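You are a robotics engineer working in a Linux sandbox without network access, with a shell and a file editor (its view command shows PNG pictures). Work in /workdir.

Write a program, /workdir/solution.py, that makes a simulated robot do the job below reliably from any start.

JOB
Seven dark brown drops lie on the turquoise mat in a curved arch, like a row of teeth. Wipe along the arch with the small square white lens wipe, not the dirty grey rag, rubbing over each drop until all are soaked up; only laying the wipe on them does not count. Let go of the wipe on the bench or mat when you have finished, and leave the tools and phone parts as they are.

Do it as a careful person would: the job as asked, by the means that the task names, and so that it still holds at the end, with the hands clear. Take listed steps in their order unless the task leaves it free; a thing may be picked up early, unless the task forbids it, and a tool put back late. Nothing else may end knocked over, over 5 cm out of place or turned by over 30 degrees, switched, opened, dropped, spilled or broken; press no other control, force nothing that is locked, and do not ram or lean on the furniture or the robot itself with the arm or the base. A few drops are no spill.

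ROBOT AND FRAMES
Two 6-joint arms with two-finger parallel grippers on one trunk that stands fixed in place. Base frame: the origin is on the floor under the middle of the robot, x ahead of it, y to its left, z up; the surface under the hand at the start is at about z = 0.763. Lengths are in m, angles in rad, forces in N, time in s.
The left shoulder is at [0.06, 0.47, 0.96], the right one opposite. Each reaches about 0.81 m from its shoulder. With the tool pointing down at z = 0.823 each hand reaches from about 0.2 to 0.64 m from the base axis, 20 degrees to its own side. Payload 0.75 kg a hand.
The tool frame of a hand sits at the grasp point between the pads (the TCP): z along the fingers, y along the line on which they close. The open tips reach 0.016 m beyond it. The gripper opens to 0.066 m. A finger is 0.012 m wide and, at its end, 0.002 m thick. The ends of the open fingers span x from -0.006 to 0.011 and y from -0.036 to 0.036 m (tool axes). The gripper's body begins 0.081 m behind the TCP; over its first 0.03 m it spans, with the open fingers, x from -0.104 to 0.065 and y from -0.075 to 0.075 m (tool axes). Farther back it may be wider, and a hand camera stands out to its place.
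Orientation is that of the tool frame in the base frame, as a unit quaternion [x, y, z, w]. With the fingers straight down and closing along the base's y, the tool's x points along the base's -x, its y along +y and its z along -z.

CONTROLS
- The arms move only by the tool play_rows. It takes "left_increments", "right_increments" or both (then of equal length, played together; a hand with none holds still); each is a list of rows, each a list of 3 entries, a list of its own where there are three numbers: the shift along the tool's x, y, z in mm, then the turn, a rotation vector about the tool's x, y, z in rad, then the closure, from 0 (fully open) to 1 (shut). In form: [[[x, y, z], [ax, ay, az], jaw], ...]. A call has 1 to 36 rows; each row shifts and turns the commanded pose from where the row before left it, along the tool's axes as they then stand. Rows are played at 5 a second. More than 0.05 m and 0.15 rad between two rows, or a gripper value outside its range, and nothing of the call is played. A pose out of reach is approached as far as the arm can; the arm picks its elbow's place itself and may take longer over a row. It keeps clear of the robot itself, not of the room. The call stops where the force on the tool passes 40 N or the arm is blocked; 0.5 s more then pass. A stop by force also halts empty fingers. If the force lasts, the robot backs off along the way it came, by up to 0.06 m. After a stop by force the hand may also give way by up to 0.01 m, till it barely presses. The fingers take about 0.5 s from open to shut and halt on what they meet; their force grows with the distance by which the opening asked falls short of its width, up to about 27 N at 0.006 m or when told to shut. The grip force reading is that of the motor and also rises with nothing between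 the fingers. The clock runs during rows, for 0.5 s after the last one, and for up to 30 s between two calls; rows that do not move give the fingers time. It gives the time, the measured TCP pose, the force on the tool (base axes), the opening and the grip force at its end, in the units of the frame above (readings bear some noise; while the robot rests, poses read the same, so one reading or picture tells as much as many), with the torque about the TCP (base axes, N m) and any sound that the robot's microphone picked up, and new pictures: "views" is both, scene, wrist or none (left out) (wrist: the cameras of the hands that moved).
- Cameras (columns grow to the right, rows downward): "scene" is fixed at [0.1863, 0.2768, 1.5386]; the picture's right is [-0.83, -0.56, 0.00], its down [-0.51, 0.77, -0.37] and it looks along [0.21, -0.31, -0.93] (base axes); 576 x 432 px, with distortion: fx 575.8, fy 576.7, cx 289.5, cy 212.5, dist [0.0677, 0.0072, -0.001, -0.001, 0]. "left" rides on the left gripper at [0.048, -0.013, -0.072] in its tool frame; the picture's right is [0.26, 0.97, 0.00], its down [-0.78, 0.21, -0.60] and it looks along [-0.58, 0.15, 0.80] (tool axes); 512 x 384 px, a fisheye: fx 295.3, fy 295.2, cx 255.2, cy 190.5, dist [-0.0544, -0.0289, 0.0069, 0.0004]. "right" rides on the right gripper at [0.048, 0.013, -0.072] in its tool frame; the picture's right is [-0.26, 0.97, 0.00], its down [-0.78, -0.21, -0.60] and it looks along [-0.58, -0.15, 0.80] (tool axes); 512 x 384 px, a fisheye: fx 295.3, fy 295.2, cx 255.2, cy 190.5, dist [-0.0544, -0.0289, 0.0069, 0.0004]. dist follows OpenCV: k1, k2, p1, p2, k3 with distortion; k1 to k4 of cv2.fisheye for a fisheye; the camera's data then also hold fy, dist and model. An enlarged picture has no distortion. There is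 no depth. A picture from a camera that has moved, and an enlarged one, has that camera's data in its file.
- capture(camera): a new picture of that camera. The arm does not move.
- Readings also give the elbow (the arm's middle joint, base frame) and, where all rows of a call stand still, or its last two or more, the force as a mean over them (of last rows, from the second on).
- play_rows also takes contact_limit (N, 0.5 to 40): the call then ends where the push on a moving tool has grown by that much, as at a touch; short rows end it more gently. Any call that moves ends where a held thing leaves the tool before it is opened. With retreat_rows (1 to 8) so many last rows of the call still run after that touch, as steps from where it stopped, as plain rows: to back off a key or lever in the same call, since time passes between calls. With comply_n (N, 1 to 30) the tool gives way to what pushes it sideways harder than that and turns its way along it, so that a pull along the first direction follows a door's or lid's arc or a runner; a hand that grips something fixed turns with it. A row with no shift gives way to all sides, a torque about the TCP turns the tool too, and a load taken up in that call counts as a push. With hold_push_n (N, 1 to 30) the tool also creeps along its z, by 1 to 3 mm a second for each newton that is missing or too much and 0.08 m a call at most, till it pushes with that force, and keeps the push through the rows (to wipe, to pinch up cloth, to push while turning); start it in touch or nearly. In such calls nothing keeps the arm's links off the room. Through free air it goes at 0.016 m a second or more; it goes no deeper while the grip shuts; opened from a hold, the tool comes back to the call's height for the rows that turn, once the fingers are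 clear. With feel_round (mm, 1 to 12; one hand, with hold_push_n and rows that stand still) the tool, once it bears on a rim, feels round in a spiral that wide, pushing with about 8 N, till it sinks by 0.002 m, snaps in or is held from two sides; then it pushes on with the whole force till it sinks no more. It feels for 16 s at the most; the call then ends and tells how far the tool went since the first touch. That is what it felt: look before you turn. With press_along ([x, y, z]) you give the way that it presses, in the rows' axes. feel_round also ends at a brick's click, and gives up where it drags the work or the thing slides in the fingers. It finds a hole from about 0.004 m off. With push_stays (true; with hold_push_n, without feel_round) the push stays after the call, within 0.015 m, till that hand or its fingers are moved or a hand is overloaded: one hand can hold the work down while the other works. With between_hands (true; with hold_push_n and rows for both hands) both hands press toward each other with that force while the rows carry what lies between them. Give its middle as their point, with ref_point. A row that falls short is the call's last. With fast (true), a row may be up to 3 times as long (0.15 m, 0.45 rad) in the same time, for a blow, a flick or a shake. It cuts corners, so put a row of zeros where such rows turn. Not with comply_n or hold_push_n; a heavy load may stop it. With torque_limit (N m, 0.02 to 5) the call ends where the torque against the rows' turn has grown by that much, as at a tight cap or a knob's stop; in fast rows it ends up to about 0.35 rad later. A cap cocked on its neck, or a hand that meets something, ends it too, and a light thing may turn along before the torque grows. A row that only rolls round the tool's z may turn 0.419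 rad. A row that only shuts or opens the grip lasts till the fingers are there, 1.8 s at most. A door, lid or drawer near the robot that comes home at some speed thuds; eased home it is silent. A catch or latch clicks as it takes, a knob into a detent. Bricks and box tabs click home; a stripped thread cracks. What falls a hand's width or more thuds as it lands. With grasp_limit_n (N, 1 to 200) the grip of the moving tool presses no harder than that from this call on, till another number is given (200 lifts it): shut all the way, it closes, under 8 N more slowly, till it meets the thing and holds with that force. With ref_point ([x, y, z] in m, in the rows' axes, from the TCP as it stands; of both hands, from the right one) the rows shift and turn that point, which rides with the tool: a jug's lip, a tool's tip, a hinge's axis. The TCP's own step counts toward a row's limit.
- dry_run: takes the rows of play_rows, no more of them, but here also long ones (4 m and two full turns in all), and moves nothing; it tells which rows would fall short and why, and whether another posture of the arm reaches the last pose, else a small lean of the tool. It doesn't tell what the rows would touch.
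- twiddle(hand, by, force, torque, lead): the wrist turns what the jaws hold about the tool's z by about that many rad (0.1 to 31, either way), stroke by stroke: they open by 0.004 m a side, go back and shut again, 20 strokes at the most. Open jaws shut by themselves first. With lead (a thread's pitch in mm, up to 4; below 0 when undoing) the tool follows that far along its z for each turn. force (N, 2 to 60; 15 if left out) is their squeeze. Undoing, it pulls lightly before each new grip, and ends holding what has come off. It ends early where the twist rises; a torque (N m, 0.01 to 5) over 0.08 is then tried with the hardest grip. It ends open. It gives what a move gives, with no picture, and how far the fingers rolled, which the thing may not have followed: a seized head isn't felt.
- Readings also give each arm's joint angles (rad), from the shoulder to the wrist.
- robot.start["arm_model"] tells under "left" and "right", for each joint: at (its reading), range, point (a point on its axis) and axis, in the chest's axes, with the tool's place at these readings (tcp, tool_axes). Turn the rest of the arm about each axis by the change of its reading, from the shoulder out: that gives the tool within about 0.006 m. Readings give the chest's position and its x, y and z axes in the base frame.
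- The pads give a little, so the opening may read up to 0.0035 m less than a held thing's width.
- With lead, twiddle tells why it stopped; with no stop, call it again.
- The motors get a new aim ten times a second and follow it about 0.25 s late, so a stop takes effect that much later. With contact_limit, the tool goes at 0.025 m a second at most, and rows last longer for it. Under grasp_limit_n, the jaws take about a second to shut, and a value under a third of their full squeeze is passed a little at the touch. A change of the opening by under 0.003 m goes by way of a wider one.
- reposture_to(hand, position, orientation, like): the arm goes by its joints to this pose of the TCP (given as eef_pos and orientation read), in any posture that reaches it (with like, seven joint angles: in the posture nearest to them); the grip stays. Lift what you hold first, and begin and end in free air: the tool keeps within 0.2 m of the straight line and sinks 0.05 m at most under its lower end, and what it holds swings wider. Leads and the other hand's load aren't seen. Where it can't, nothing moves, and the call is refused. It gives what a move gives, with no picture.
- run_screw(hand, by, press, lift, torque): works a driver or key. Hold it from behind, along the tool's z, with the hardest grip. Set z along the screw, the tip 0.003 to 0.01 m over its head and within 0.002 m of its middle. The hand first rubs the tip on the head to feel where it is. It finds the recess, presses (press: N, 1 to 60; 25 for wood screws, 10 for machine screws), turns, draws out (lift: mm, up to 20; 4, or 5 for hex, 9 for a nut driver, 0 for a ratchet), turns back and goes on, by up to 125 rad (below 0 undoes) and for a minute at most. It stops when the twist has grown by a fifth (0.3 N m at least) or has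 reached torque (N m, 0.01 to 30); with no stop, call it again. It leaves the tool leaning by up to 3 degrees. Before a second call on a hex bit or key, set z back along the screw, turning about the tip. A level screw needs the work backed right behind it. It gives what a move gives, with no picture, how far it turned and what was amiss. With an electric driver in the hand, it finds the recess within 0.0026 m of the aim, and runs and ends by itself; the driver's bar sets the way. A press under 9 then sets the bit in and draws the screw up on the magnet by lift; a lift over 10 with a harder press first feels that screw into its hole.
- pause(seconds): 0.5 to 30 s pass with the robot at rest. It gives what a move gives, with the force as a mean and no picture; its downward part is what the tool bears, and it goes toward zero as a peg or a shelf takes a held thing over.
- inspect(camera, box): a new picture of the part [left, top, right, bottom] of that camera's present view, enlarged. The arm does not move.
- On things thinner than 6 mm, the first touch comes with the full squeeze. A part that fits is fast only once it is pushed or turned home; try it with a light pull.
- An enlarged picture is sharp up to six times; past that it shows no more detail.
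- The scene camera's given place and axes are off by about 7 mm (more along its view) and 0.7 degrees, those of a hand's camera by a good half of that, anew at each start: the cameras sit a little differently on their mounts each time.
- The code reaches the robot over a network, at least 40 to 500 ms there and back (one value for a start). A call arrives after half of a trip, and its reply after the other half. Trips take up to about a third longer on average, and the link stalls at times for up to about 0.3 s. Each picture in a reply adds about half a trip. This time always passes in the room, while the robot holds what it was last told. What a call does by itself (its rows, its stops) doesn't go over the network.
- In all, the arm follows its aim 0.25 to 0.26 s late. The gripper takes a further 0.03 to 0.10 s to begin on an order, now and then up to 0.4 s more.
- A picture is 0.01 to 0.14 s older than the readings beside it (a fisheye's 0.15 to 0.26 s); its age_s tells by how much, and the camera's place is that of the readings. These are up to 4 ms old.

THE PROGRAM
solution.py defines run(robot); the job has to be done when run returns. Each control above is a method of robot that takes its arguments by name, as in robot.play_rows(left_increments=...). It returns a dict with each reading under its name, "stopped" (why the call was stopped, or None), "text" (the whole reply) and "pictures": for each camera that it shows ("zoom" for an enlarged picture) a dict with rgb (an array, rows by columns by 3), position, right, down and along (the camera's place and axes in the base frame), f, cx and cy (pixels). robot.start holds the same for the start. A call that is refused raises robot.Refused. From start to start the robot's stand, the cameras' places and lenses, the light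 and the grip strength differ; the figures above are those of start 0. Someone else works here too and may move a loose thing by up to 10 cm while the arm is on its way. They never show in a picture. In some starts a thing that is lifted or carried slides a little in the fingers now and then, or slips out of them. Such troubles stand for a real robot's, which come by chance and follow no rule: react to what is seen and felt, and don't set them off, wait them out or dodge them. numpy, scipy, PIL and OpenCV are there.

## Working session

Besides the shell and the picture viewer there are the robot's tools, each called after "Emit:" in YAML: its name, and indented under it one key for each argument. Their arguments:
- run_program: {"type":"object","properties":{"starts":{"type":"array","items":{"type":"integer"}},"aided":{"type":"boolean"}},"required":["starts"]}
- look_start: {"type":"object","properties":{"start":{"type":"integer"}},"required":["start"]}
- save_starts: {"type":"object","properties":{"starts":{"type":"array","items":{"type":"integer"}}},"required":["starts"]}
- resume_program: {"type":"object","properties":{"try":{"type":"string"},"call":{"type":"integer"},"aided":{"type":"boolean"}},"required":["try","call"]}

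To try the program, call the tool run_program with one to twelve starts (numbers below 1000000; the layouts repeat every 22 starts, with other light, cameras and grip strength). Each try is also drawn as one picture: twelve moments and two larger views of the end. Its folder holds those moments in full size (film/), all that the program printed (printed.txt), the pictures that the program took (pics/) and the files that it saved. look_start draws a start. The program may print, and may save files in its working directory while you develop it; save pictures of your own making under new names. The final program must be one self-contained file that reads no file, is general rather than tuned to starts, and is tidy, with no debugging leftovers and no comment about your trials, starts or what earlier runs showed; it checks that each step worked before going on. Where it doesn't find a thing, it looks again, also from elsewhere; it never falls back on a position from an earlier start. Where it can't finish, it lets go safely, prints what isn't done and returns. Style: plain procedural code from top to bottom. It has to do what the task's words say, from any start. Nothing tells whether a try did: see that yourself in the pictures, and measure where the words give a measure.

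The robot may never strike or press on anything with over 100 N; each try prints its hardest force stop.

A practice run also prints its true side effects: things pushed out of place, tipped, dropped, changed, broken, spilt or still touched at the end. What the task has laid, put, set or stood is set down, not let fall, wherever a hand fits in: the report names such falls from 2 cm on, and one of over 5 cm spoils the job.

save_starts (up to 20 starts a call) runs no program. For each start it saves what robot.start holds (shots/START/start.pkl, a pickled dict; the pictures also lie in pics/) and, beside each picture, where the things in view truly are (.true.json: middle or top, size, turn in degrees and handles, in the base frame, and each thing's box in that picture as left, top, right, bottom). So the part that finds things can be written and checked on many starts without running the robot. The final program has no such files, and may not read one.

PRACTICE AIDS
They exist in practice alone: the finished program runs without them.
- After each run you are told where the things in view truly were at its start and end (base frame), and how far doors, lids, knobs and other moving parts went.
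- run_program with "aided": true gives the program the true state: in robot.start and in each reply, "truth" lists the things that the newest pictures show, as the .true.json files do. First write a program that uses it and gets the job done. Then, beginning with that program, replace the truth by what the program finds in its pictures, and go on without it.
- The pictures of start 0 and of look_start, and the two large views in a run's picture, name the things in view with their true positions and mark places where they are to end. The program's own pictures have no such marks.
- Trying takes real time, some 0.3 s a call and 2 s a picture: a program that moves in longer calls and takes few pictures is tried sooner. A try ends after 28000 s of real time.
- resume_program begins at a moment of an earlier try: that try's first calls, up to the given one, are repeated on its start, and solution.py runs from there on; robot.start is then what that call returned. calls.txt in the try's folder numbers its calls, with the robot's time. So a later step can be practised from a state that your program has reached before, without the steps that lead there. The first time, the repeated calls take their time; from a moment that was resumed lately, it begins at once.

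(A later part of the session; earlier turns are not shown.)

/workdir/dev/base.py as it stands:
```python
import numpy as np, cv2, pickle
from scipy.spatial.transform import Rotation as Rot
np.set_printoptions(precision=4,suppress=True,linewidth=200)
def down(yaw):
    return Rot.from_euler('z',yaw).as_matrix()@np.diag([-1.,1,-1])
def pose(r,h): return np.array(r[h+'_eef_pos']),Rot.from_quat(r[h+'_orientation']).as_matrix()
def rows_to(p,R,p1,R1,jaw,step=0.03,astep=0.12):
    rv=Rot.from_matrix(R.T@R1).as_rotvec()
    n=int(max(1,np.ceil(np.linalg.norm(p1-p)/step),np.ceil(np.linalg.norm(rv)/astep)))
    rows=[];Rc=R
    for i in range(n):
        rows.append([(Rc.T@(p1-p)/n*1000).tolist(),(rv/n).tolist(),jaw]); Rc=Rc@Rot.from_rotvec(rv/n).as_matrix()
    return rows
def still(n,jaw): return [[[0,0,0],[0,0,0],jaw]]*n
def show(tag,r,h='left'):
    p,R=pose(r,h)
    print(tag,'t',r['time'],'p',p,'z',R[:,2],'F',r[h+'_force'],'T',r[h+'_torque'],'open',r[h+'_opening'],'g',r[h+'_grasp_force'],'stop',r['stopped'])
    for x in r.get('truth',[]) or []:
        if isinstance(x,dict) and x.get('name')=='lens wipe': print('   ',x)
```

Emit:
run_program:
  starts: [0]
  aided: true

```text
start 0: the program ran to its end; ended at 30 s after 10 calls; force stops 0; side effects: wipe is still touched; picture: runs/003_start0/film.png
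truly, at the start (base frame, m): lens wipe middle [0.39, 0.19, 0.764], its own corners [[0.365, 0.242, 0.767], [0.343, 0.156, 0.763], [0.415, 0.139, 0.764], [0.436, 0.224, 0.766]], 100% lying open; film tab middle [0.397, 0.286, 0.76], turned -90.0 degrees; new screen middle [0.443, 0.33, 0.769], turned -178.0 degrees; backlight panel middle [0.426, 0.325, 0.761], turned -177.0 degrees; open phone frame middle [0.435, 0.328, 0.765], turned 179.0 degrees; contact strip middle [0.344, 0.377, 0.76], turned -90.0 degrees; contact strip middle [0.338, 0.379, 0.76], turned -90.0 degrees; tape wad middle [0.341, 0.392, 0.761], turned -90.0 degrees; charging port flex middle [0.484, 0.216, 0.766], turned -118.0 degrees; toothbrush head middle [0.473, 0.194, 0.769], turned -43.0 degrees; steel spatula middle [0.358, -0.104, 0.765], turned 54.0 degrees; black tweezers arm middle [0.396, -0.099, 0.767], turned to 3.0 degrees (shut 3.0, open 0.0); black tweezers middle [0.403, -0.095, 0.764], turned 29.0 degrees; glue syringe plunger middle [0.417, -0.108, 0.766], slid to 0.0 (shut 0.0, open 0.019); circuit strip middle [0.516, 0.183, 0.763], turned -90.0 degrees; keypad phone middle [0.561, 0.324, 0.767], turned -94.0 degrees
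truly, at the end (base frame, m): lens wipe middle [0.383, 0.194, 0.797], its own corners [[0.376, 0.234, 0.806], [0.341, 0.171, 0.793], [0.409, 0.163, 0.777], [0.419, 0.217, 0.785]], 67% lying open; toothbrush head middle [0.473, 0.194, 0.769], turned -43.0 degrees; charging port flex middle [0.484, 0.216, 0.766], turned -118.0 degrees; film tab middle [0.397, 0.286, 0.76], turned -90.0 degrees; frame clip middle [0.491, 0.227, 0.765], turned -90.0 degrees; circuit strip middle [0.516, 0.183, 0.763], turned -90.0 degrees; lens ring middle [0.519, 0.213, 0.764], turned -90.0 degrees; round pry pick middle [0.513, 0.138, 0.764], turned -90.0 degrees; backlight panel middle [0.426, 0.325, 0.761], turned -177.0 degrees; camera bezel middle [0.497, 0.104, 0.764], turned -90.0 degrees; open phone frame middle [0.435, 0.328, 0.765], turned 179.0 degrees; new screen middle [0.443, 0.33, 0.769], turned -178.0 degrees; plastic shim middle [0.52, 0.118, 0.764], turned -90.0 degrees; plastic disc middle [0.491, 0.07, 0.763], turned -90.0 degrees; connector cover middle [0.549, 0.199, 0.763], turned -90.0 degrees; button flex middle [0.554, 0.187, 0.763], turned -90.0 degrees
truly, parts that move: black tweezers arm turns from 3 (shut) to 0 (open) degrees: 3 at the start, 3 to 3 on the way, 3 at the end; glue syringe plunger slides from 0 (shut) to 19 (open) mm: 0 at the start, 0 to 0 on the way, 0 at the end; flux syringe plunger slides from 0 (shut) to 19 (open) mm: 0 at the start, 0 to 0 on the way, 0 at the end; steel tweezers arm turns from 3 (shut) to 0 (open) degrees: 3 at the start, 3 to 3 on the way, 3 at the end
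8 0.7787] z [ 0.0268 -0.0113 -0.9996] F [-0.1, 3.6, 11.2] T [0.08, 0.16, -0.02] open 0.0021 g 3.1 stop None
    {'name': 'lens wipe', 'centre': [0.392, 0.188, 0.767], 'corners': [[0.428, 0.218, 0.772], [0.376, 0.22, 0.785], [0.35, 0.163, 0.771], [0.415, 0.147, 0.763]], 'top_z': 0.785, 'own_corners': [[0.376, 0.22, 0.785], [0.35, 0.163, 0.771], [0.415, 0.147, 0.763], [0.428, 0.218, 0.772]], 'lies_open': 0.74}
time: 25.8
left_eef_pos: [0.3984, 0.1878, 0.7787]
left_orientation: [0.119, 0.993, -0.004, 0.014]
left_force: [-0.1, 3.6, 11.2]
left_mean force: [-0.73, 2.6, 10.62]
left_torque: [0.08, 0.16, -0.02]
left_opening: 0.0021
left_grasp_force: 3.1
left_joint angles: [0.698, 0.572, 0.0, 1.735, -0.01, 0.806, 0.466]
left_elbow: [0.2216, 0.3322, 1.1789]
right_eef_pos: [0.3302, -0.1996, 0.996]
right_orientation: [0.001, 1.0, -0.003, -0.004]
right_force: [-0.6, 0.5, -0.4]
right_mean force: [-0.61, -0.39, -0.47]
right_torque: [-0.02, -0.09, 0.03]
right_opening: 0.066
right_grasp_force: 0.1
right_joint angles: [0.784, 0.101, 0.0, 1.66, 0.003, 1.391, 0.785]
right_elbow: [0.1222, -0.4084, 1.2518]
left joints allow a turn about the tool's z of: [3.491, -2.618]
chest position: [-0.0002, 0.0001, 0.9599]
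chest axes: [[1.0, 0.0, 0.0002], [0.0, 1.0, 0.0], [-0.0002, 0.0, 1.0]]
lift t 28.5 p [0.3905 0.1935 0.817 ] z [-0.006   0.0168 -0.9998] F [-2.0, 2.0, -8.9] T [-0.19, -0.29, -0.07] open 0.0021 g 2.5 stop None
    {'name': 'lens wipe', 'centre': [0.383, 0.194, 0.796], 'corners': [[0.419, 0.217, 0.783], [0.376, 0.235, 0.805], [0.341, 0.171, 0.792], [0.409, 0.164, 0.776]], 'top_z': 0.815, 'own_corners': [[0.376, 0.235, 0.805], [0.341, 0.171, 0.792], [0.409, 0.164, 0.776], [0.419, 0.217, 0.783]], 'lies_open': 0.66}
time: 28.5
left_eef_pos: [0.3905, 0.1935, 0.817]
left_orientation: [0.119, 0.993, 0.008, -0.004]
left_force: [-2.0, 2.0, -8.9]
left_torque: [-0.19, -0.29, -0.07]
left_opening: 0.0021
left_grasp_force: 2.5
left_joint angles: [0.7, 0.49, 0.0, 1.723, -0.009, 0.944, 0.466]
left_elbow: [0.2086, 0.3433, 1.1985]
right_eef_pos: [0.3302, -0.1996, 0.996]
right_orientation: [0.001, 1.0, -0.003, -0.004]
right_force: [-0.9, 0.9, 0.0]
right_torque: [-0.02, -0.08, 0.02]
right_opening: 0.066
right_grasp_force: 0.0
right_joint angles: [0.784, 0.101, 0.0, 1.658, 0.003, 1.391, 0.784]
right_elbow: [0.1222, -0.4084, 1.2518]
left joints allow a turn about the tool's z of: [3.491, -2.443]
chest position: [0.0, 0.0001, 0.9599]
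chest axes: [[1.0, 0.0, 0.0], [0.0, 1.0, 0.0], [0.0, 0.0, 1.0]]
```

```bash
cd /workdir; ls runs/003_start0 runs/003_start0/*/; cat runs/003_start0/calls.txt | cut -c1-200; grep -v -E "^(right_|chest|left_|time)" runs/003_start0/printed.txt | cut -c1-400
```

```text
runs/003_start0:
calls.txt
film
film.png
pics
printed.txt
solution.py

runs/003_start0/film/:
00_0s.png
01_4s.png
02_4s.png
03_9s.png
04_13s.png
05_13s.png
06_16s.png
07_16s.png
08_26s.png
09_29s.png
10_29s.png
11_30s.png

runs/003_start0/pics/:
000_left.json
000_left.png
000_right.json
000_right.png
000_scene.json
000_scene.png
002_left.json
002_left.png
002_scene.json
002_scene.png
005_left.json
005_left.png
005_scene.json
005_scene.png
006_left.json
006_left.png
006_scene.json
006_scene.png
007_left.json
007_left.png
007_scene.json
007_scene.png
008_left.json
008_left.png
008_scene.json
008_scene.png
009_left.json
009_left.png
009_scene.json
009_scene.png
010_zoom.json
010_zoom.png
1 1.8 s play_rows
2 3.9 s play_rows
3 6.0 s play_rows
4 7.6 s play_rows
5 9.2 s play_rows
6 13.3 s play_rows
7 16.4 s play_rows
8 25.8 s play_rows
9 28.5 s play_rows
10 29.5 s inspect
<class 'list'> [{'name': 'lens wipe', 'centre': [0.39, 0.19, 0.764], 'corners': [[0.436, 0.224, 0.766], [0.365, 0.242, 0.767], [0.343, 0.156, 0.763], [0.415, 0.139, 0.764]], 'top_z': 0.767, 'own_corners': [[0.365, 0.242, 0.767], [0.343, 0.156, 0.763], [0.415, 0.139, 0.764], [0.436, 0.224, 0.766]], 'lies_open': 1.0}, {'name': 'film tab', 'centre': [0.397, 0.286, 0.76], 'size': [0.007, 0.012, 0.001]
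R t 1.8 p [ 0.3308 -0.1976  0.9961] z [-0.006 -0.008 -1.   ] F [11.4, 13.2, 5.0] T [-0.34, 0.18, -0.01] open 0.066 g 0.0 stop None
    {'name': 'lens wipe', 'centre': [0.39, 0.19, 0.764], 'corners': [[0.436, 0.224, 0.766], [0.365, 0.242, 0.767], [0.343, 0.156, 0.763], [0.415, 0.139, 0.764]], 'top_z': 0.767, 'own_corners': [[0.365, 0.242, 0.767], [0.343, 0.156, 0.763], [0.415, 0.139, 0.764], [0.436, 0.224, 0.766]], 'lies_open': 1.0}
over t 3.9 p [0.3873 0.1945 0.8829] z [-0.0033  0.0064 -1.    ] F [-11.8, 9.6, 0.7] T [0.2, 0.34, 0.04] open 0.0657 g 0.0 stop None
    {'name': 'lens wipe', 'centre': [0.39, 0.19, 0.764], 'corners': [[0.436, 0.224, 0.766], [0.365, 0.242, 0.767], [0.343, 0.156, 0.763], [0.415, 0.139, 0.764]], 'top_z': 0.767, 'own_corners': [[0.365, 0.242, 0.767], [0.343, 0.156, 0.763], [0.415, 0.139, 0.764], [0.436, 0.224, 0.766]], 'lies_open': 1.0}
left joints allow a turn about the tool's z of: [3.491, -2.443]
still t 6.0 p [0.3882 0.1935 0.8832] z [-0.0015  0.0042 -1.    ] F [-10.0, 9.0, -0.1] T [0.17, 0.31, 0.06] open 0.0657 g 0.1 stop None
    {'name': 'lens wipe', 'centre': [0.39, 0.19, 0.764], 'corners': [[0.436, 0.224, 0.766], [0.365, 0.242, 0.767], [0.343, 0.156, 0.763], [0.415, 0.139, 0.764]], 'top_z': 0.767, 'own_corners': [[0.365, 0.242, 0.767], [0.343, 0.156, 0.763], [0.415, 0.139, 0.764], [0.436, 0.224, 0.766]], 'lies_open': 1.0}
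still t 7.6 p [0.3885 0.1932 0.8833] z [-0.0015  0.0042 -1.    ] F [-9.2, 8.1, 0.9] T [0.16, 0.24, 0.03] open 0.0657 g 0.0 stop None
    {'name': 'lens wipe', 'centre': [0.39, 0.19, 0.764], 'corners': [[0.436, 0.224, 0.766], [0.365, 0.242, 0.767], [0.343, 0.156, 0.763], [0.415, 0.139, 0.764]], 'top_z': 0.767, 'own_corners': [[0.365, 0.242, 0.767], [0.343, 0.156, 0.763], [0.415, 0.139, 0.764], [0.436, 0.224, 0.766]], 'lies_open': 1.0}
down75 t 9.2 p [0.3937 0.1898 0.8125] z [ 0.0114 -0.0054 -0.9999] F [2.6, -3.2, 4.5] T [0.15, 0.27, 0.08] open 0.046 g 0.0 stop None
    {'name': 'lens wipe', 'centre': [0.39, 0.19, 0.764], 'corners': [[0.436, 0.224, 0.766], [0.365, 0.242, 0.767], [0.343, 0.156, 0.763], [0.415, 0.139, 0.764]], 'top_z': 0.767, 'own_corners': [[0.365, 0.242, 0.767], [0.343, 0.156, 0.763], [0.415, 0.139, 0.764], [0.436, 0.224, 0.766]], 'lies_open': 1.0}
touch t 13.3 p [0.3943 0.1885 0.7803] z [ 0.0099 -0.0012 -1.    ] F [-2.5, 2.9, -0.1] T [-0.27, -0.23, 0.06] open 0.046 g 0.1 stop stopped in row 13 (left hand): the force on the tool changed by as much as was asked; the commanded pose now lies on the row's line, as far along as the tool got
    {'name': 'lens wipe', 'centre': [0.39, 0.19, 0.764], 'corners': [[0.436, 0.224, 0.766], [0.365, 0.242, 0.768], [0.343, 0.157, 0.763], [0.415, 0.139, 0.764]], 'top_z': 0.768, 'own_corners': [[0.365, 0.242, 0.768], [0.343, 0.157, 0.763], [0.415, 0.139, 0.764], [0.436, 0.224, 0.766]], 'lies_open': 1.0}
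left joints allow a turn about the tool's z of: [3.491, -2.618]
stopped in row 13 (left hand): the force on the tool changed by as much as was asked; the commanded pose now lies on the row's line, as far along as the tool got
push t 16.4 p [0.3957 0.1874 0.7799] z [ 0.0174 -0.0061 -0.9998] F [-5.4, 4.2, 9.8] T [0.04, -0.16, 0.22] open 0.0463 g 0.3 stop None
    {'name': 'lens wipe', 'centre': [0.39, 0.19, 0.765], 'corners': [[0.436, 0.223, 0.766], [0.369, 0.24, 0.773], [0.343, 0.157, 0.767], [0.415, 0.138, 0.764]], 'top_z': 0.775, 'own_corners': [[0.369, 0.24, 0.773], [0.343, 0.157, 0.767], [0.415, 0.138, 0.764], [0.436, 0.223, 0.766]], 'lies_open': 1.0}
left joints allow a turn about the tool's z of: [3.491, -2.618]
pinch t 25.8 p [0.3984 0.1878 0.7787] z [ 0.0268 -0.0113 -0.9996] F [-0.1, 3.6, 11.2] T [0.08, 0.16, -0.02] open 0.0021 g 3.1 stop None
    {'name': 'lens wipe', 'centre': [0.392, 0.188, 0.767], 'corners': [[0.428, 0.218, 0.772], [0.376, 0.22, 0.785], [0.35, 0.163, 0.771], [0.415, 0.147, 0.763]], 'top_z': 0.785, 'own_corners': [[0.376, 0.22, 0.785], [0.35, 0.163, 0.771], [0.415, 0.147, 0.763], [0.428, 0.218, 0.772]], 'lies_open': 0.74}
left joints allow a turn about the tool's z of: [3.491, -2.618]
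lift t 28.5 p [0.3905 0.1935 0.817 ] z [-0.006   0.0168 -0.9998] F [-2.0, 2.0, -8.9] T [-0.19, -0.29, -0.07] open 0.0021 g 2.5 stop None
    {'name': 'lens wipe', 'centre': [0.383, 0.194, 0.796], 'corners': [[0.419, 0.217, 0.783], [0.376, 0.235, 0.805], [0.341, 0.171, 0.792], [0.409, 0.164, 0.776]], 'top_z': 0.815, 'own_corners': [[0.376, 0.235, 0.805], [0.341, 0.171, 0.792], [0.409, 0.164, 0.776], [0.419, 0.217, 0.783]], 'lies_open': 0.66}
left joints allow a turn about the tool's z of: [3.491, -2.443]
```

View /workdir/runs/003_start0/film.png

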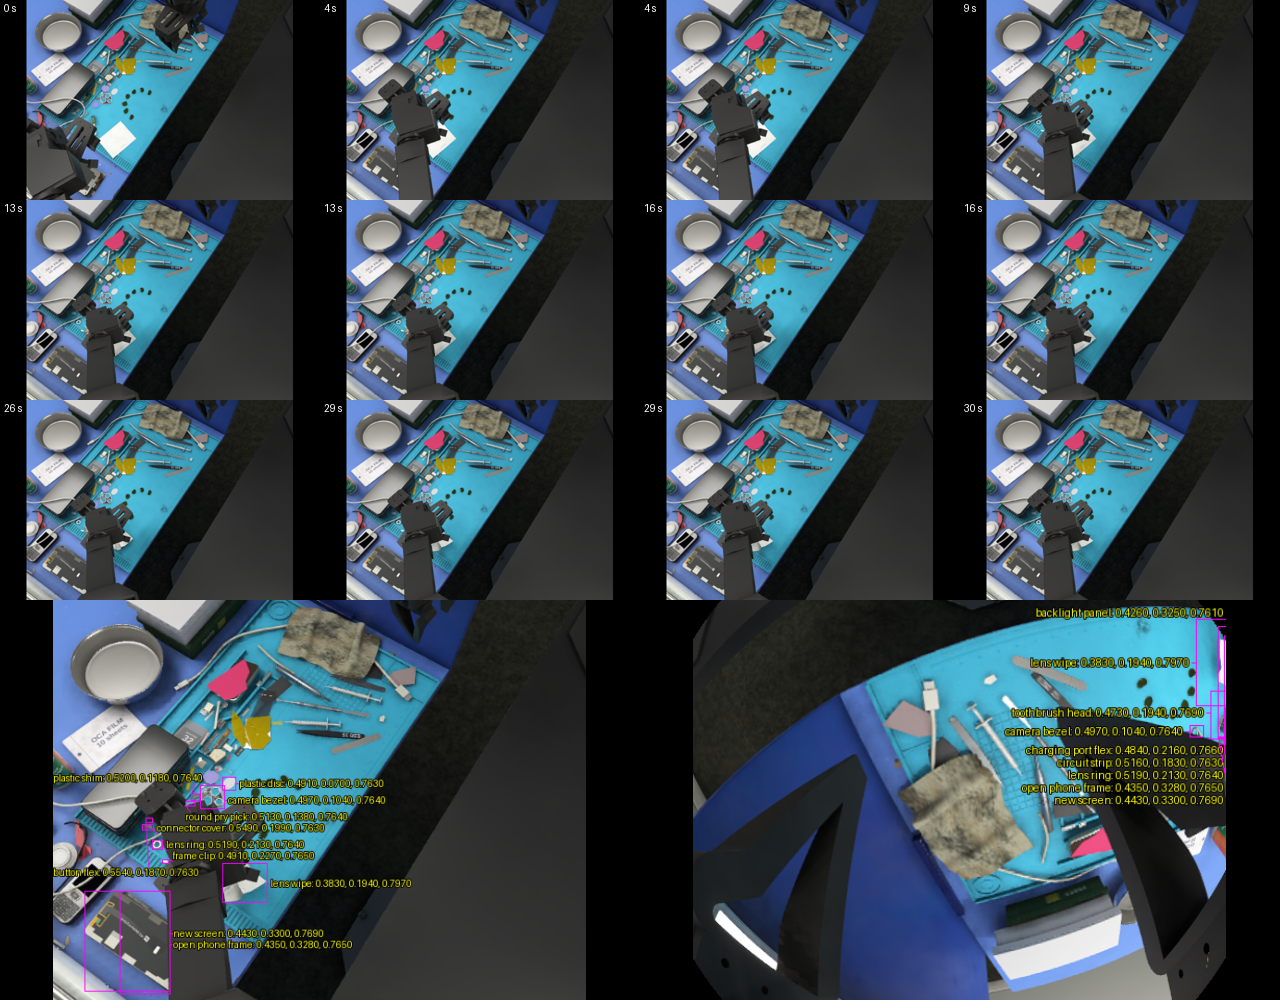

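```bash
cd /workdir; cat > dev/mont.py <<'E'
import sys,glob
from PIL import Image, ImageDraw
out=sys.argv[1]; cols=int(sys.argv[2]); fs=sys.argv[3:]
ims=[Image.open(f).convert('RGB') for f in fs]
w=max(i.width for i in ims); h=max(i.height for i in ims)
M=Image.new('RGB',(w*cols,h*((len(ims)+cols-1)//cols)))
for k,(i,f) in enumerate(zip(ims,fs)):
    ImageDraw.Draw(i).text((4,4),'/'.join(f.split('/')[-3:]).replace('pics/',''),fill=(255,255,0))
    M.paste(i,(w*(k%cols),h*(k//cols)))
if M.width>2000: M=M.resize((2000,int(M.height*2000/M.width)),Image.LANCZOS)
M.save(out)
E
python3 dev/mont.py /tmp/a.png 3 runs/003_start0/pics/00[25-9]_left.png; cat runs/003_start0/pics/010_zoom.json; python3 -c "
from PIL import Image; print(Image.open('/workdir/runs/003_start0/pics/010_zoom.png').size)"
```

```text
{"position": [0.1863, 0.2768, 1.5386], "right": [-0.8319, -0.555, 0.0], "down": [-0.5146, 0.7713, -0.3746], "along": [0.2079, -0.3116, -0.9272], "f": 1936.3, "cx": 587.2, "cy": -25.1, "age_s": 0.081}(576, 435)
```

View /tmp/a.png

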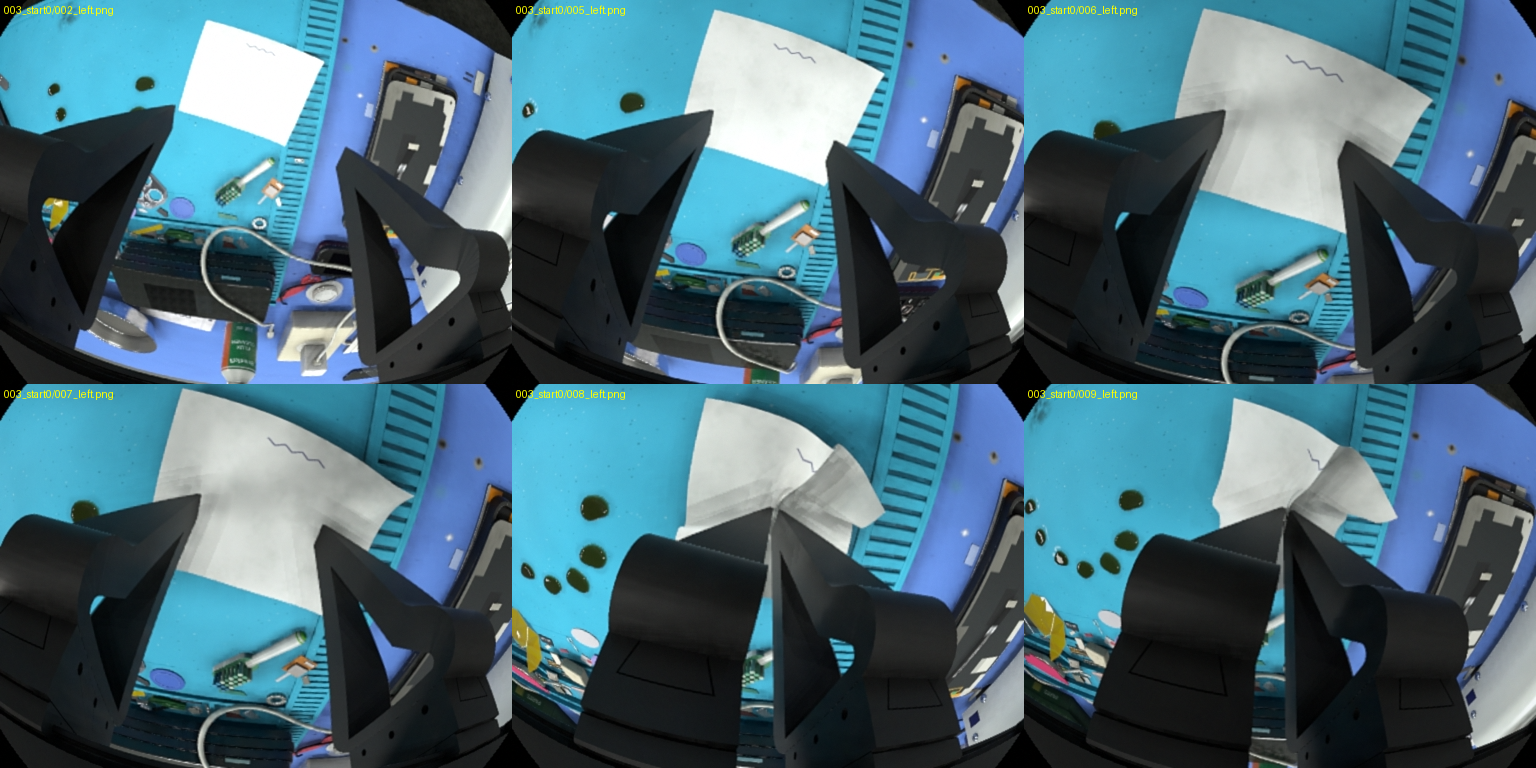

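```bash
cd /workdir; cat >> dev/base.py <<'E'
def project(pic,P):
    P=np.asarray(P,float); d=P-pic['position']
    x=d@pic['right']; y=d@pic['down']; z=d@pic['along']
    k=pic.get('dist'); fy=pic.get('fy',pic['f'])
    if pic.get('model')=='fisheye':
        r=np.hypot(x,y); th=np.arctan2(r,z)
        td=th*(1+k[0]*th**2+k[1]*th**4+k[2]*th**6+k[3]*th**8)
        s=td/np.maximum(r,1e-9); u=x*s; v=y*s
    else:
        u=x/z; v=y/z
    return np.stack([pic['cx']+pic['f']*u,pic['cy']+fy*v],-1)
def side(robot,P,w=60):
    pic=robot.capture(camera='right')['pictures']['right']
    u,v=project(pic,P)
    robot.inspect(camera='right',box=[int(max(0,u-w)),int(max(0,v-w*.75)),int(min(511,u+w)),int(min(383,v+w*.75))])
E
cat > dev/e2.py <<'E'
def run(robot):
    r=robot.start
    D=np.array([(0.396,0.112),(0.421,0.106),(0.438,0.089),(0.446,0.064),(0.438,0.040),(0.422,0.021),(0.396,0.015)])
    p,R=pose(r,'right')
    Rr=down(np.radians(80))
    r=robot.play_rows(right_increments=rows_to(p,R,np.array([0.37,-0.16,0.86]),Rr,0),views='wrist'); show('R',r,'right')
    p,R=pose(r,'left'); Rg=down(np.radians(-14))
    side(robot,p-[0,0,0.02])
    g=np.array([*D[0],0.81])
    r=robot.play_rows(left_increments=rows_to(p,R,g,Rg,1,step=0.015),views='wrist'); show('over',r)
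    r=robot.play_rows(left_increments=[[[0,0,3],[0,0,0],1]]*20,contact_limit=4,views='wrist'); show('touch',r)
    side(robot,[*D[0],0.77])
    r=robot.play_rows(left_increments=still(5,1),hold_push_n=4,views='wrist'); show('push',r)
    for a,b in zip(D[:-1],D[1:]):
        rows=rows_to(np.array([*a,0]),Rg,np.array([*b,0]),Rg,1,step=0.005)
        r=robot.play_rows(left_increments=rows,hold_push_n=4,views='wrist'); show('wipe %s'%b,r)
        side(robot,[*b,0.77])
    r=robot.play_rows(left_increments=[[[0,0,-15],[0,0,0],1]]*6,views='wrist'); show('lift',r)
    side(robot,[*D[3],0.77])
    p,R=pose(r,'left')
    r=robot.play_rows(left_increments=rows_to(p,R,np.array([0.36,0.25,0.9]),Rg,1),views='both'); show('away',r)
    robot.inspect(camera='scene',box=[180,170,300,280])
E
cat dev/base.py dev/e2.py > solution.py
```

```text
(no output)
```

Emit:
resume_program:
  try: "runs/003_start0"
  call: 9
  aided: true

```text
start 0: the program ran to its end; ended at 75 s after 31 calls; force stops 0; side effects: wipe is still touched; picture: runs/004_start0/film.png
truly, at the start (base frame, m): lens wipe middle [0.39, 0.19, 0.764], its own corners [[0.365, 0.242, 0.767], [0.343, 0.156, 0.763], [0.415, 0.139, 0.764], [0.436, 0.224, 0.766]], 100% lying open; film tab middle [0.397, 0.286, 0.76], turned -90.0 degrees; new screen middle [0.443, 0.33, 0.769], turned -178.0 degrees; backlight panel middle [0.426, 0.325, 0.761], turned -177.0 degrees; open phone frame middle [0.435, 0.328, 0.765], turned 179.0 degrees; contact strip middle [0.344, 0.377, 0.76], turned -90.0 degrees; contact strip middle [0.338, 0.379, 0.76], turned -90.0 degrees; tape wad middle [0.341, 0.392, 0.761], turned -90.0 degrees; charging port flex middle [0.484, 0.216, 0.766], turned -118.0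 degrees; toothbrush head middle [0.473, 0.194, 0.769], turned -43.0 degrees; steel spatula middle [0.358, -0.104, 0.765], turned 54.0 degrees; black tweezers arm middle [0.396, -0.099, 0.767], turned to 3.0 degrees (shut 3.0, open 0.0); black tweezers middle [0.403, -0.095, 0.764], turned 29.0 degrees; glue syringe plunger middle [0.417, -0.108, 0.766], slid to 0.0 (shut 0.0, open 0.019); circuit strip middle [0.516, 0.183, 0.763], turned -90.0 degrees; keypad phone middle [0.561, 0.324, 0.767], turned -94.0 degrees
truly, at the end (base frame, m): lens wipe middle [0.361, 0.248, 0.889], its own corners [[0.379, 0.255, 0.887], [0.355, 0.236, 0.879], [0.362, 0.248, 0.885], [0.383, 0.256, 0.87]], 18% lying open; glue crumb middle [0.347, -0.169, 0.764], turned -90.0 degrees; flux syringe plunger middle [0.387, -0.19, 0.766], slid to 0.0 (shut 0.0, open 0.019); flux syringe middle [0.424, -0.179, 0.766], turned -164.0 degrees; steel tweezers arm middle [0.413, -0.208, 0.767], turned to 3.0 degrees (shut 3.0, open 0.0); steel spatula middle [0.358, -0.104, 0.765], turned 54.0 degrees; steel tweezers middle [0.419, -0.206, 0.764], turned 16.0 degrees; black tweezers arm middle [0.396, -0.099, 0.767], turned to 3.0 degrees (shut 3.0, open 0.0); data plug middle [0.341, -0.231, 0.768], turned 165.0 degrees; black tweezers middle [0.403, -0.095, 0.764], turned 29.0 degrees; glue syringe plunger middle [0.417, -0.108, 0.766], slid to 0.0 (shut 0.0, open 0.019); steel spudger middle [0.442, -0.13, 0.766], turned 23.0 degrees; abrasive pad middle [0.358, -0.263, 0.767], turned -91.0 degrees; back film middle [0.419, -0.246, 0.766], turned -90.0 degrees; glue syringe middle [0.449, -0.089, 0.766], turned -150.0 degrees; film tab middle [0.397, 0.286, 0.76], turned -90.0 degrees
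truly, parts that move: black tweezers arm turns from 3 (shut) to 0 (open) degrees: 3 at the start, 3 to 3 on the way, 3 at the end; glue syringe plunger slides from 0 (shut) to 19 (open) mm: 0 at the start, 0 to 0 on the way, 0 at the end; flux syringe plunger slides from 0 (shut) to 19 (open) mm: 0 at the start, 0 to 0 on the way, 0 at the end; steel tweezers arm turns from 3 (shut) to 0 (open) degrees: 3 at the start, 3 to 3 on the way, 3 at the end
rs': [[0.468, 0.057, 0.763], [0.473, 0.098, 0.763], [0.425, 0.093, 0.763], [0.43, 0.051, 0.769]], 'top_z': 0.789, 'own_corners': [[0.428, 0.096, 0.784], [0.436, 0.052, 0.789], [0.439, 0.065, 0.763], [0.473, 0.098, 0.763]], 'lies_open': 0.37}
wipe [0.438 0.04 ] t 56.9 p [0.4515 0.0428 0.7779] z [ 0.0319 -0.0199 -0.9993] F [-15.2, 24.0, 8.0] T [-0.24, -0.08, 0.0] open 0.0017 g 3.0 stop None
    {'name': 'lens wipe', 'centre': [0.443, 0.052, 0.765], 'corners': [[0.465, 0.036, 0.763], [0.472, 0.077, 0.763], [0.427, 0.078, 0.781], [0.433, 0.031, 0.765]], 'top_z': 0.781, 'own_corners': [[0.427, 0.078, 0.781], [0.434, 0.041, 0.781], [0.436, 0.045, 0.763], [0.472, 0.077, 0.763]], 'lies_open': 0.33}
wipe [0.422 0.021] t 60.7 p [0.4379 0.0232 0.7777] z [ 0.0376 -0.0225 -0.999 ] F [-13.8, 25.1, 7.3] T [-0.33, -0.1, 0.01] open 0.0017 g 3.4 stop None
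    {'name': 'lens wipe', 'centre': [0.431, 0.033, 0.765], 'corners': [[0.451, 0.016, 0.763], [0.459, 0.057, 0.763], [0.411, 0.048, 0.765], [0.427, 0.015, 0.764]], 'top_z': 0.783, 'own_corners': [[0.422, 0.058, 0.783], [0.421, 0.023, 0.78], [0.423, 0.026, 0.763], [0.459, 0.057, 0.763]], 'lies_open': 0.32}
wipe [0.396 0.015] t 64.7 p [0.4183 0.0158 0.778 ] z [ 0.0488 -0.0299 -0.9984] F [23.3, -17.5, 9.5] T [0.2, 0.31, -0.02] open 0.0017 g 3.4 stop None
    {'name': 'lens wipe', 'centre': [0.418, 0.026, 0.764], 'corners': [[0.443, 0.046, 0.763], [0.395, 0.039, 0.765], [0.405, 0.011, 0.763], [0.432, 0.008, 0.768]], 'top_z': 0.772, 'own_corners': [[0.43, 0.044, 0.772], [0.405, 0.011, 0.763], [0.421, 0.026, 0.763], [0.443, 0.046, 0.763]], 'lies_open': 0.27}
lift t 68.7 p [0.3953 0.019  0.8327] z [-0.0017  0.0184 -0.9998] F [-2.6, 3.3, -7.7] T [-0.19, -0.29, -0.05] open 0.0017 g 3.0 stop None
    {'name': 'lens wipe', 'centre': [0.395, 0.025, 0.814], 'corners': [[0.417, 0.034, 0.795], [0.392, 0.043, 0.822], [0.378, 0.022, 0.819], [0.407, 0.012, 0.822]], 'top_z': 0.824, 'own_corners': [[0.413, 0.032, 0.811], [0.388, 0.015, 0.803], [0.396, 0.026, 0.809], [0.417, 0.034, 0.795]], 'lies_open': 0.16}
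away t 73.3 p [0.3606 0.2428 0.9096] z [ 0.0045 -0.0288 -0.9996] F [12.1, -9.4, -0.3] T [0.27, 0.21, -0.02] open 0.0017 g 2.5 stop None
    {'name': 'lens wipe', 'centre': [0.362, 0.247, 0.889], 'corners': [[0.383, 0.255, 0.87], [0.358, 0.265, 0.897], [0.344, 0.243, 0.895], [0.374, 0.234, 0.898]], 'top_z': 0.899, 'own_corners': [[0.379, 0.254, 0.887], [0.355, 0.235, 0.879], [0.363, 0.247, 0.885], [0.383, 0.255, 0.87]], 'lies_open': 0.16}
```

```bash
cd /workdir; cut -c1-220 runs/004_start0/printed.txt | grep -v "{'name"; ls runs/004_start0/pics/*.png | xargs -n1 basename | tr '\n' ' '; python3 dev/mont.py /tmp/a.png 4 runs/004_start0/pics/0[1-3]*_left.png;  python3 dev/mont.py /tmp/b.png 4 runs/004_start0/pics/0[1-3]*_zoom.png
```

```text
R t 32.5 p [ 0.3681 -0.1618  0.8639] z [-0.0044 -0.001  -1.    ] F [-12.0, -10.8, 1.3] T [-0.34, 0.19, -0.01] open 0.066 g 0.1 stop None
over t 36.5 p [0.399  0.112  0.8264] z [ 0.0206 -0.0127 -0.9997] F [-13.4, 15.5, 1.5] T [-0.22, -0.24, -0.09] open 0.0017 g 2.7 stop None
touch t 38.7 p [0.3984 0.1106 0.8197] z [ 0.0147 -0.0119 -0.9998] F [-2.7, 3.2, -2.2] T [-0.24, -0.33, -0.01] open 0.0017 g 2.1 stop stopped in row 5 (left hand): the force on the tool changed by as much as was asked; th
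push t 42.5 p [0.4013 0.1075 0.8163] z [ 0.0271 -0.0255 -0.9993] F [3.6, -3.7, 6.2] T [0.31, 0.2, -0.05] open 0.0017 g 2.9 stop None
wipe [0.421 0.106] t 45.0 p [0.4226 0.1023 0.7951] z [ 0.0219 -0.0188 -0.9996] F [-15.3, 13.8, 1.8] T [-0.23, -0.33, -0.05] open 0.0017 g 3.0 stop None
wipe [0.438 0.089] t 48.9 p [0.4397 0.0857 0.7806] z [ 0.0198 -0.0186 -0.9996] F [-16.5, 17.0, 3.6] T [-0.19, -0.31, 0.0] open 0.0017 g 2.5 stop None
wipe [0.446 0.064] t 52.9 p [0.4546 0.0639 0.7779] z [ 0.0274 -0.0234 -0.9994] F [-19.0, 24.1, 11.5] T [-0.25, -0.07, 0.0] open 0.0017 g 2.6 stop None
wipe [0.438 0.04 ] t 56.9 p [0.4515 0.0428 0.7779] z [ 0.0319 -0.0199 -0.9993] F [-15.2, 24.0, 8.0] T [-0.24, -0.08, 0.0] open 0.0017 g 3.0 stop None
wipe [0.422 0.021] t 60.7 p [0.4379 0.0232 0.7777] z [ 0.0376 -0.0225 -0.999 ] F [-13.8, 25.1, 7.3] T [-0.33, -0.1, 0.01] open 0.0017 g 3.4 stop None
wipe [0.396 0.015] t 64.7 p [0.4183 0.0158 0.778 ] z [ 0.0488 -0.0299 -0.9984] F [23.3, -17.5, 9.5] T [0.2, 0.31, -0.02] open 0.0017 g 3.4 stop None
lift t 68.7 p [0.3953 0.019  0.8327] z [-0.0017  0.0184 -0.9998] F [-2.6, 3.3, -7.7] T [-0.19, -0.29, -0.05] open 0.0017 g 3.0 stop None
away t 73.3 p [0.3606 0.2428 0.9096] z [ 0.0045 -0.0288 -0.9996] F [12.1, -9.4, -0.3] T [0.27, 0.21, -0.02] open 0.0017 g 2.5 stop None
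013_left.png 013_scene.png 014_right.png 015_right.png 016_zoom.png 018_left.png 019_left.png 020_right.png 022_zoom.png 023_left.png 024_left.png 026_right.png 027_zoom.png 028_left.png 029_right.png 030_zoom.png 032_left.png 033_right.png 034_zoom.png 035_left.png 037_right.png 038_zoom.png 039_left.png 040_right.png 041_zoom.png 043_left.png 044_right.png 045_zoom.png 046_left.png 048_right.png 049_zoom.png 050_left.png 050_scene.png 051_zoom.png 
```

View /tmp/a.png

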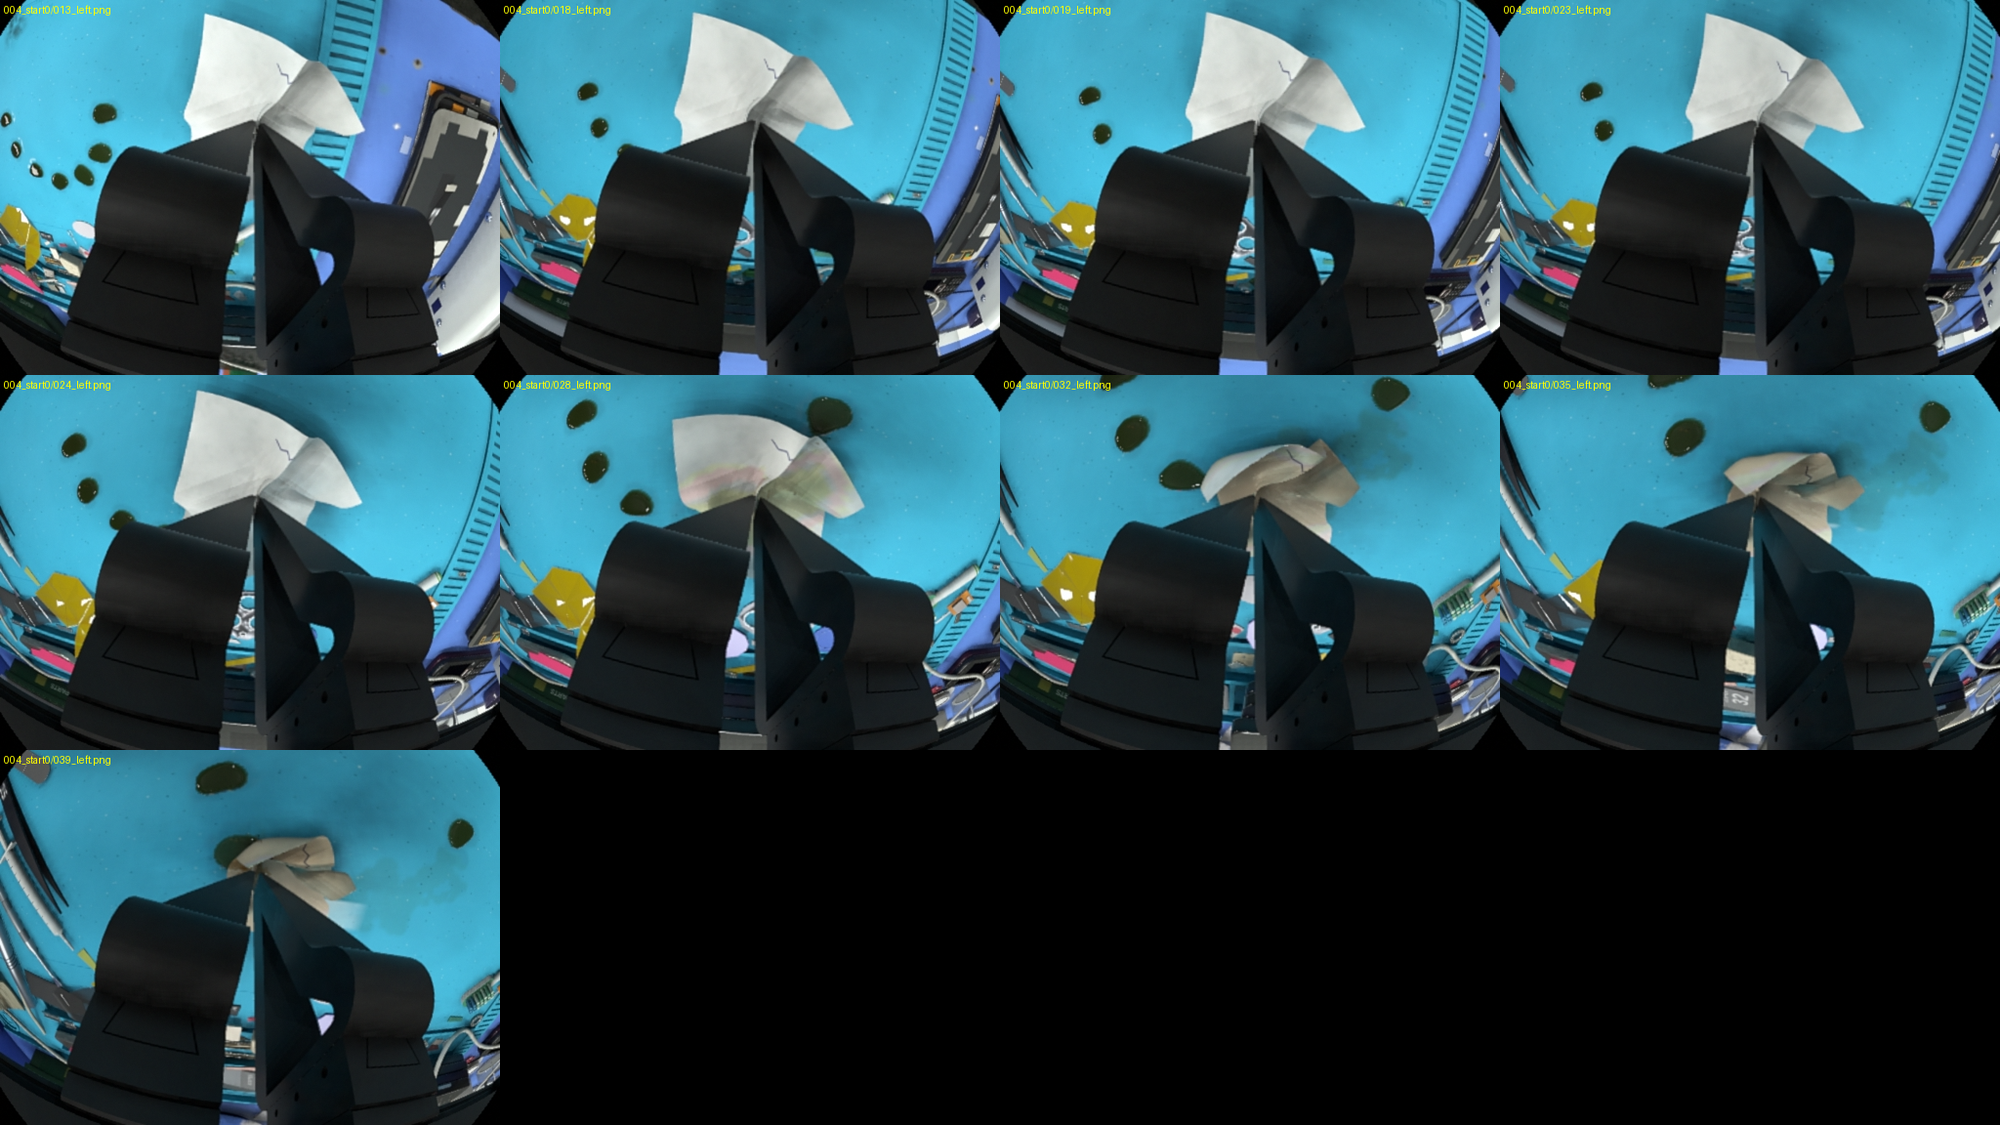

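View /tmp/b.png

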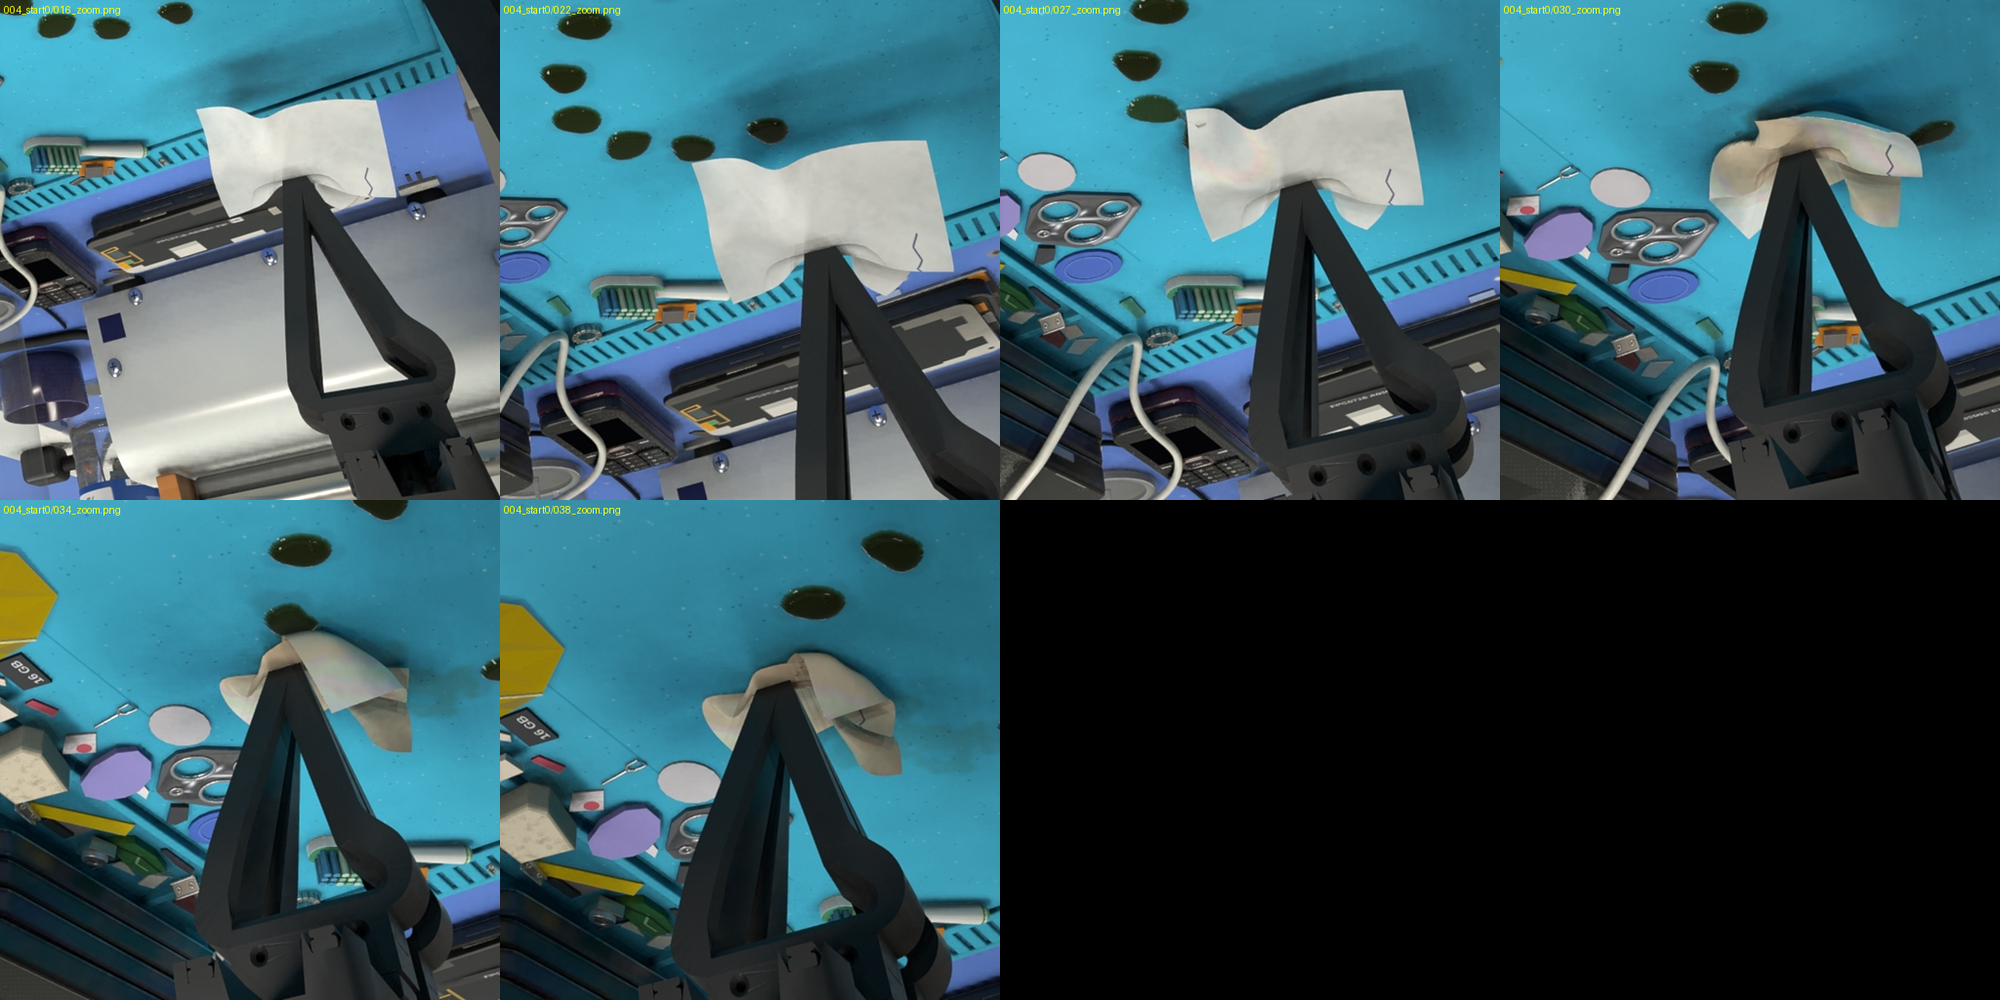

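```bash
cd /workdir; P=runs/004_start0/pics; python3 dev/mont.py /tmp/a.png 3 $P/043_left.png $P/046_left.png $P/050_left.png $P/045_zoom.png $P/049_zoom.png $P/051_zoom.png
```

```text
(no output)
```

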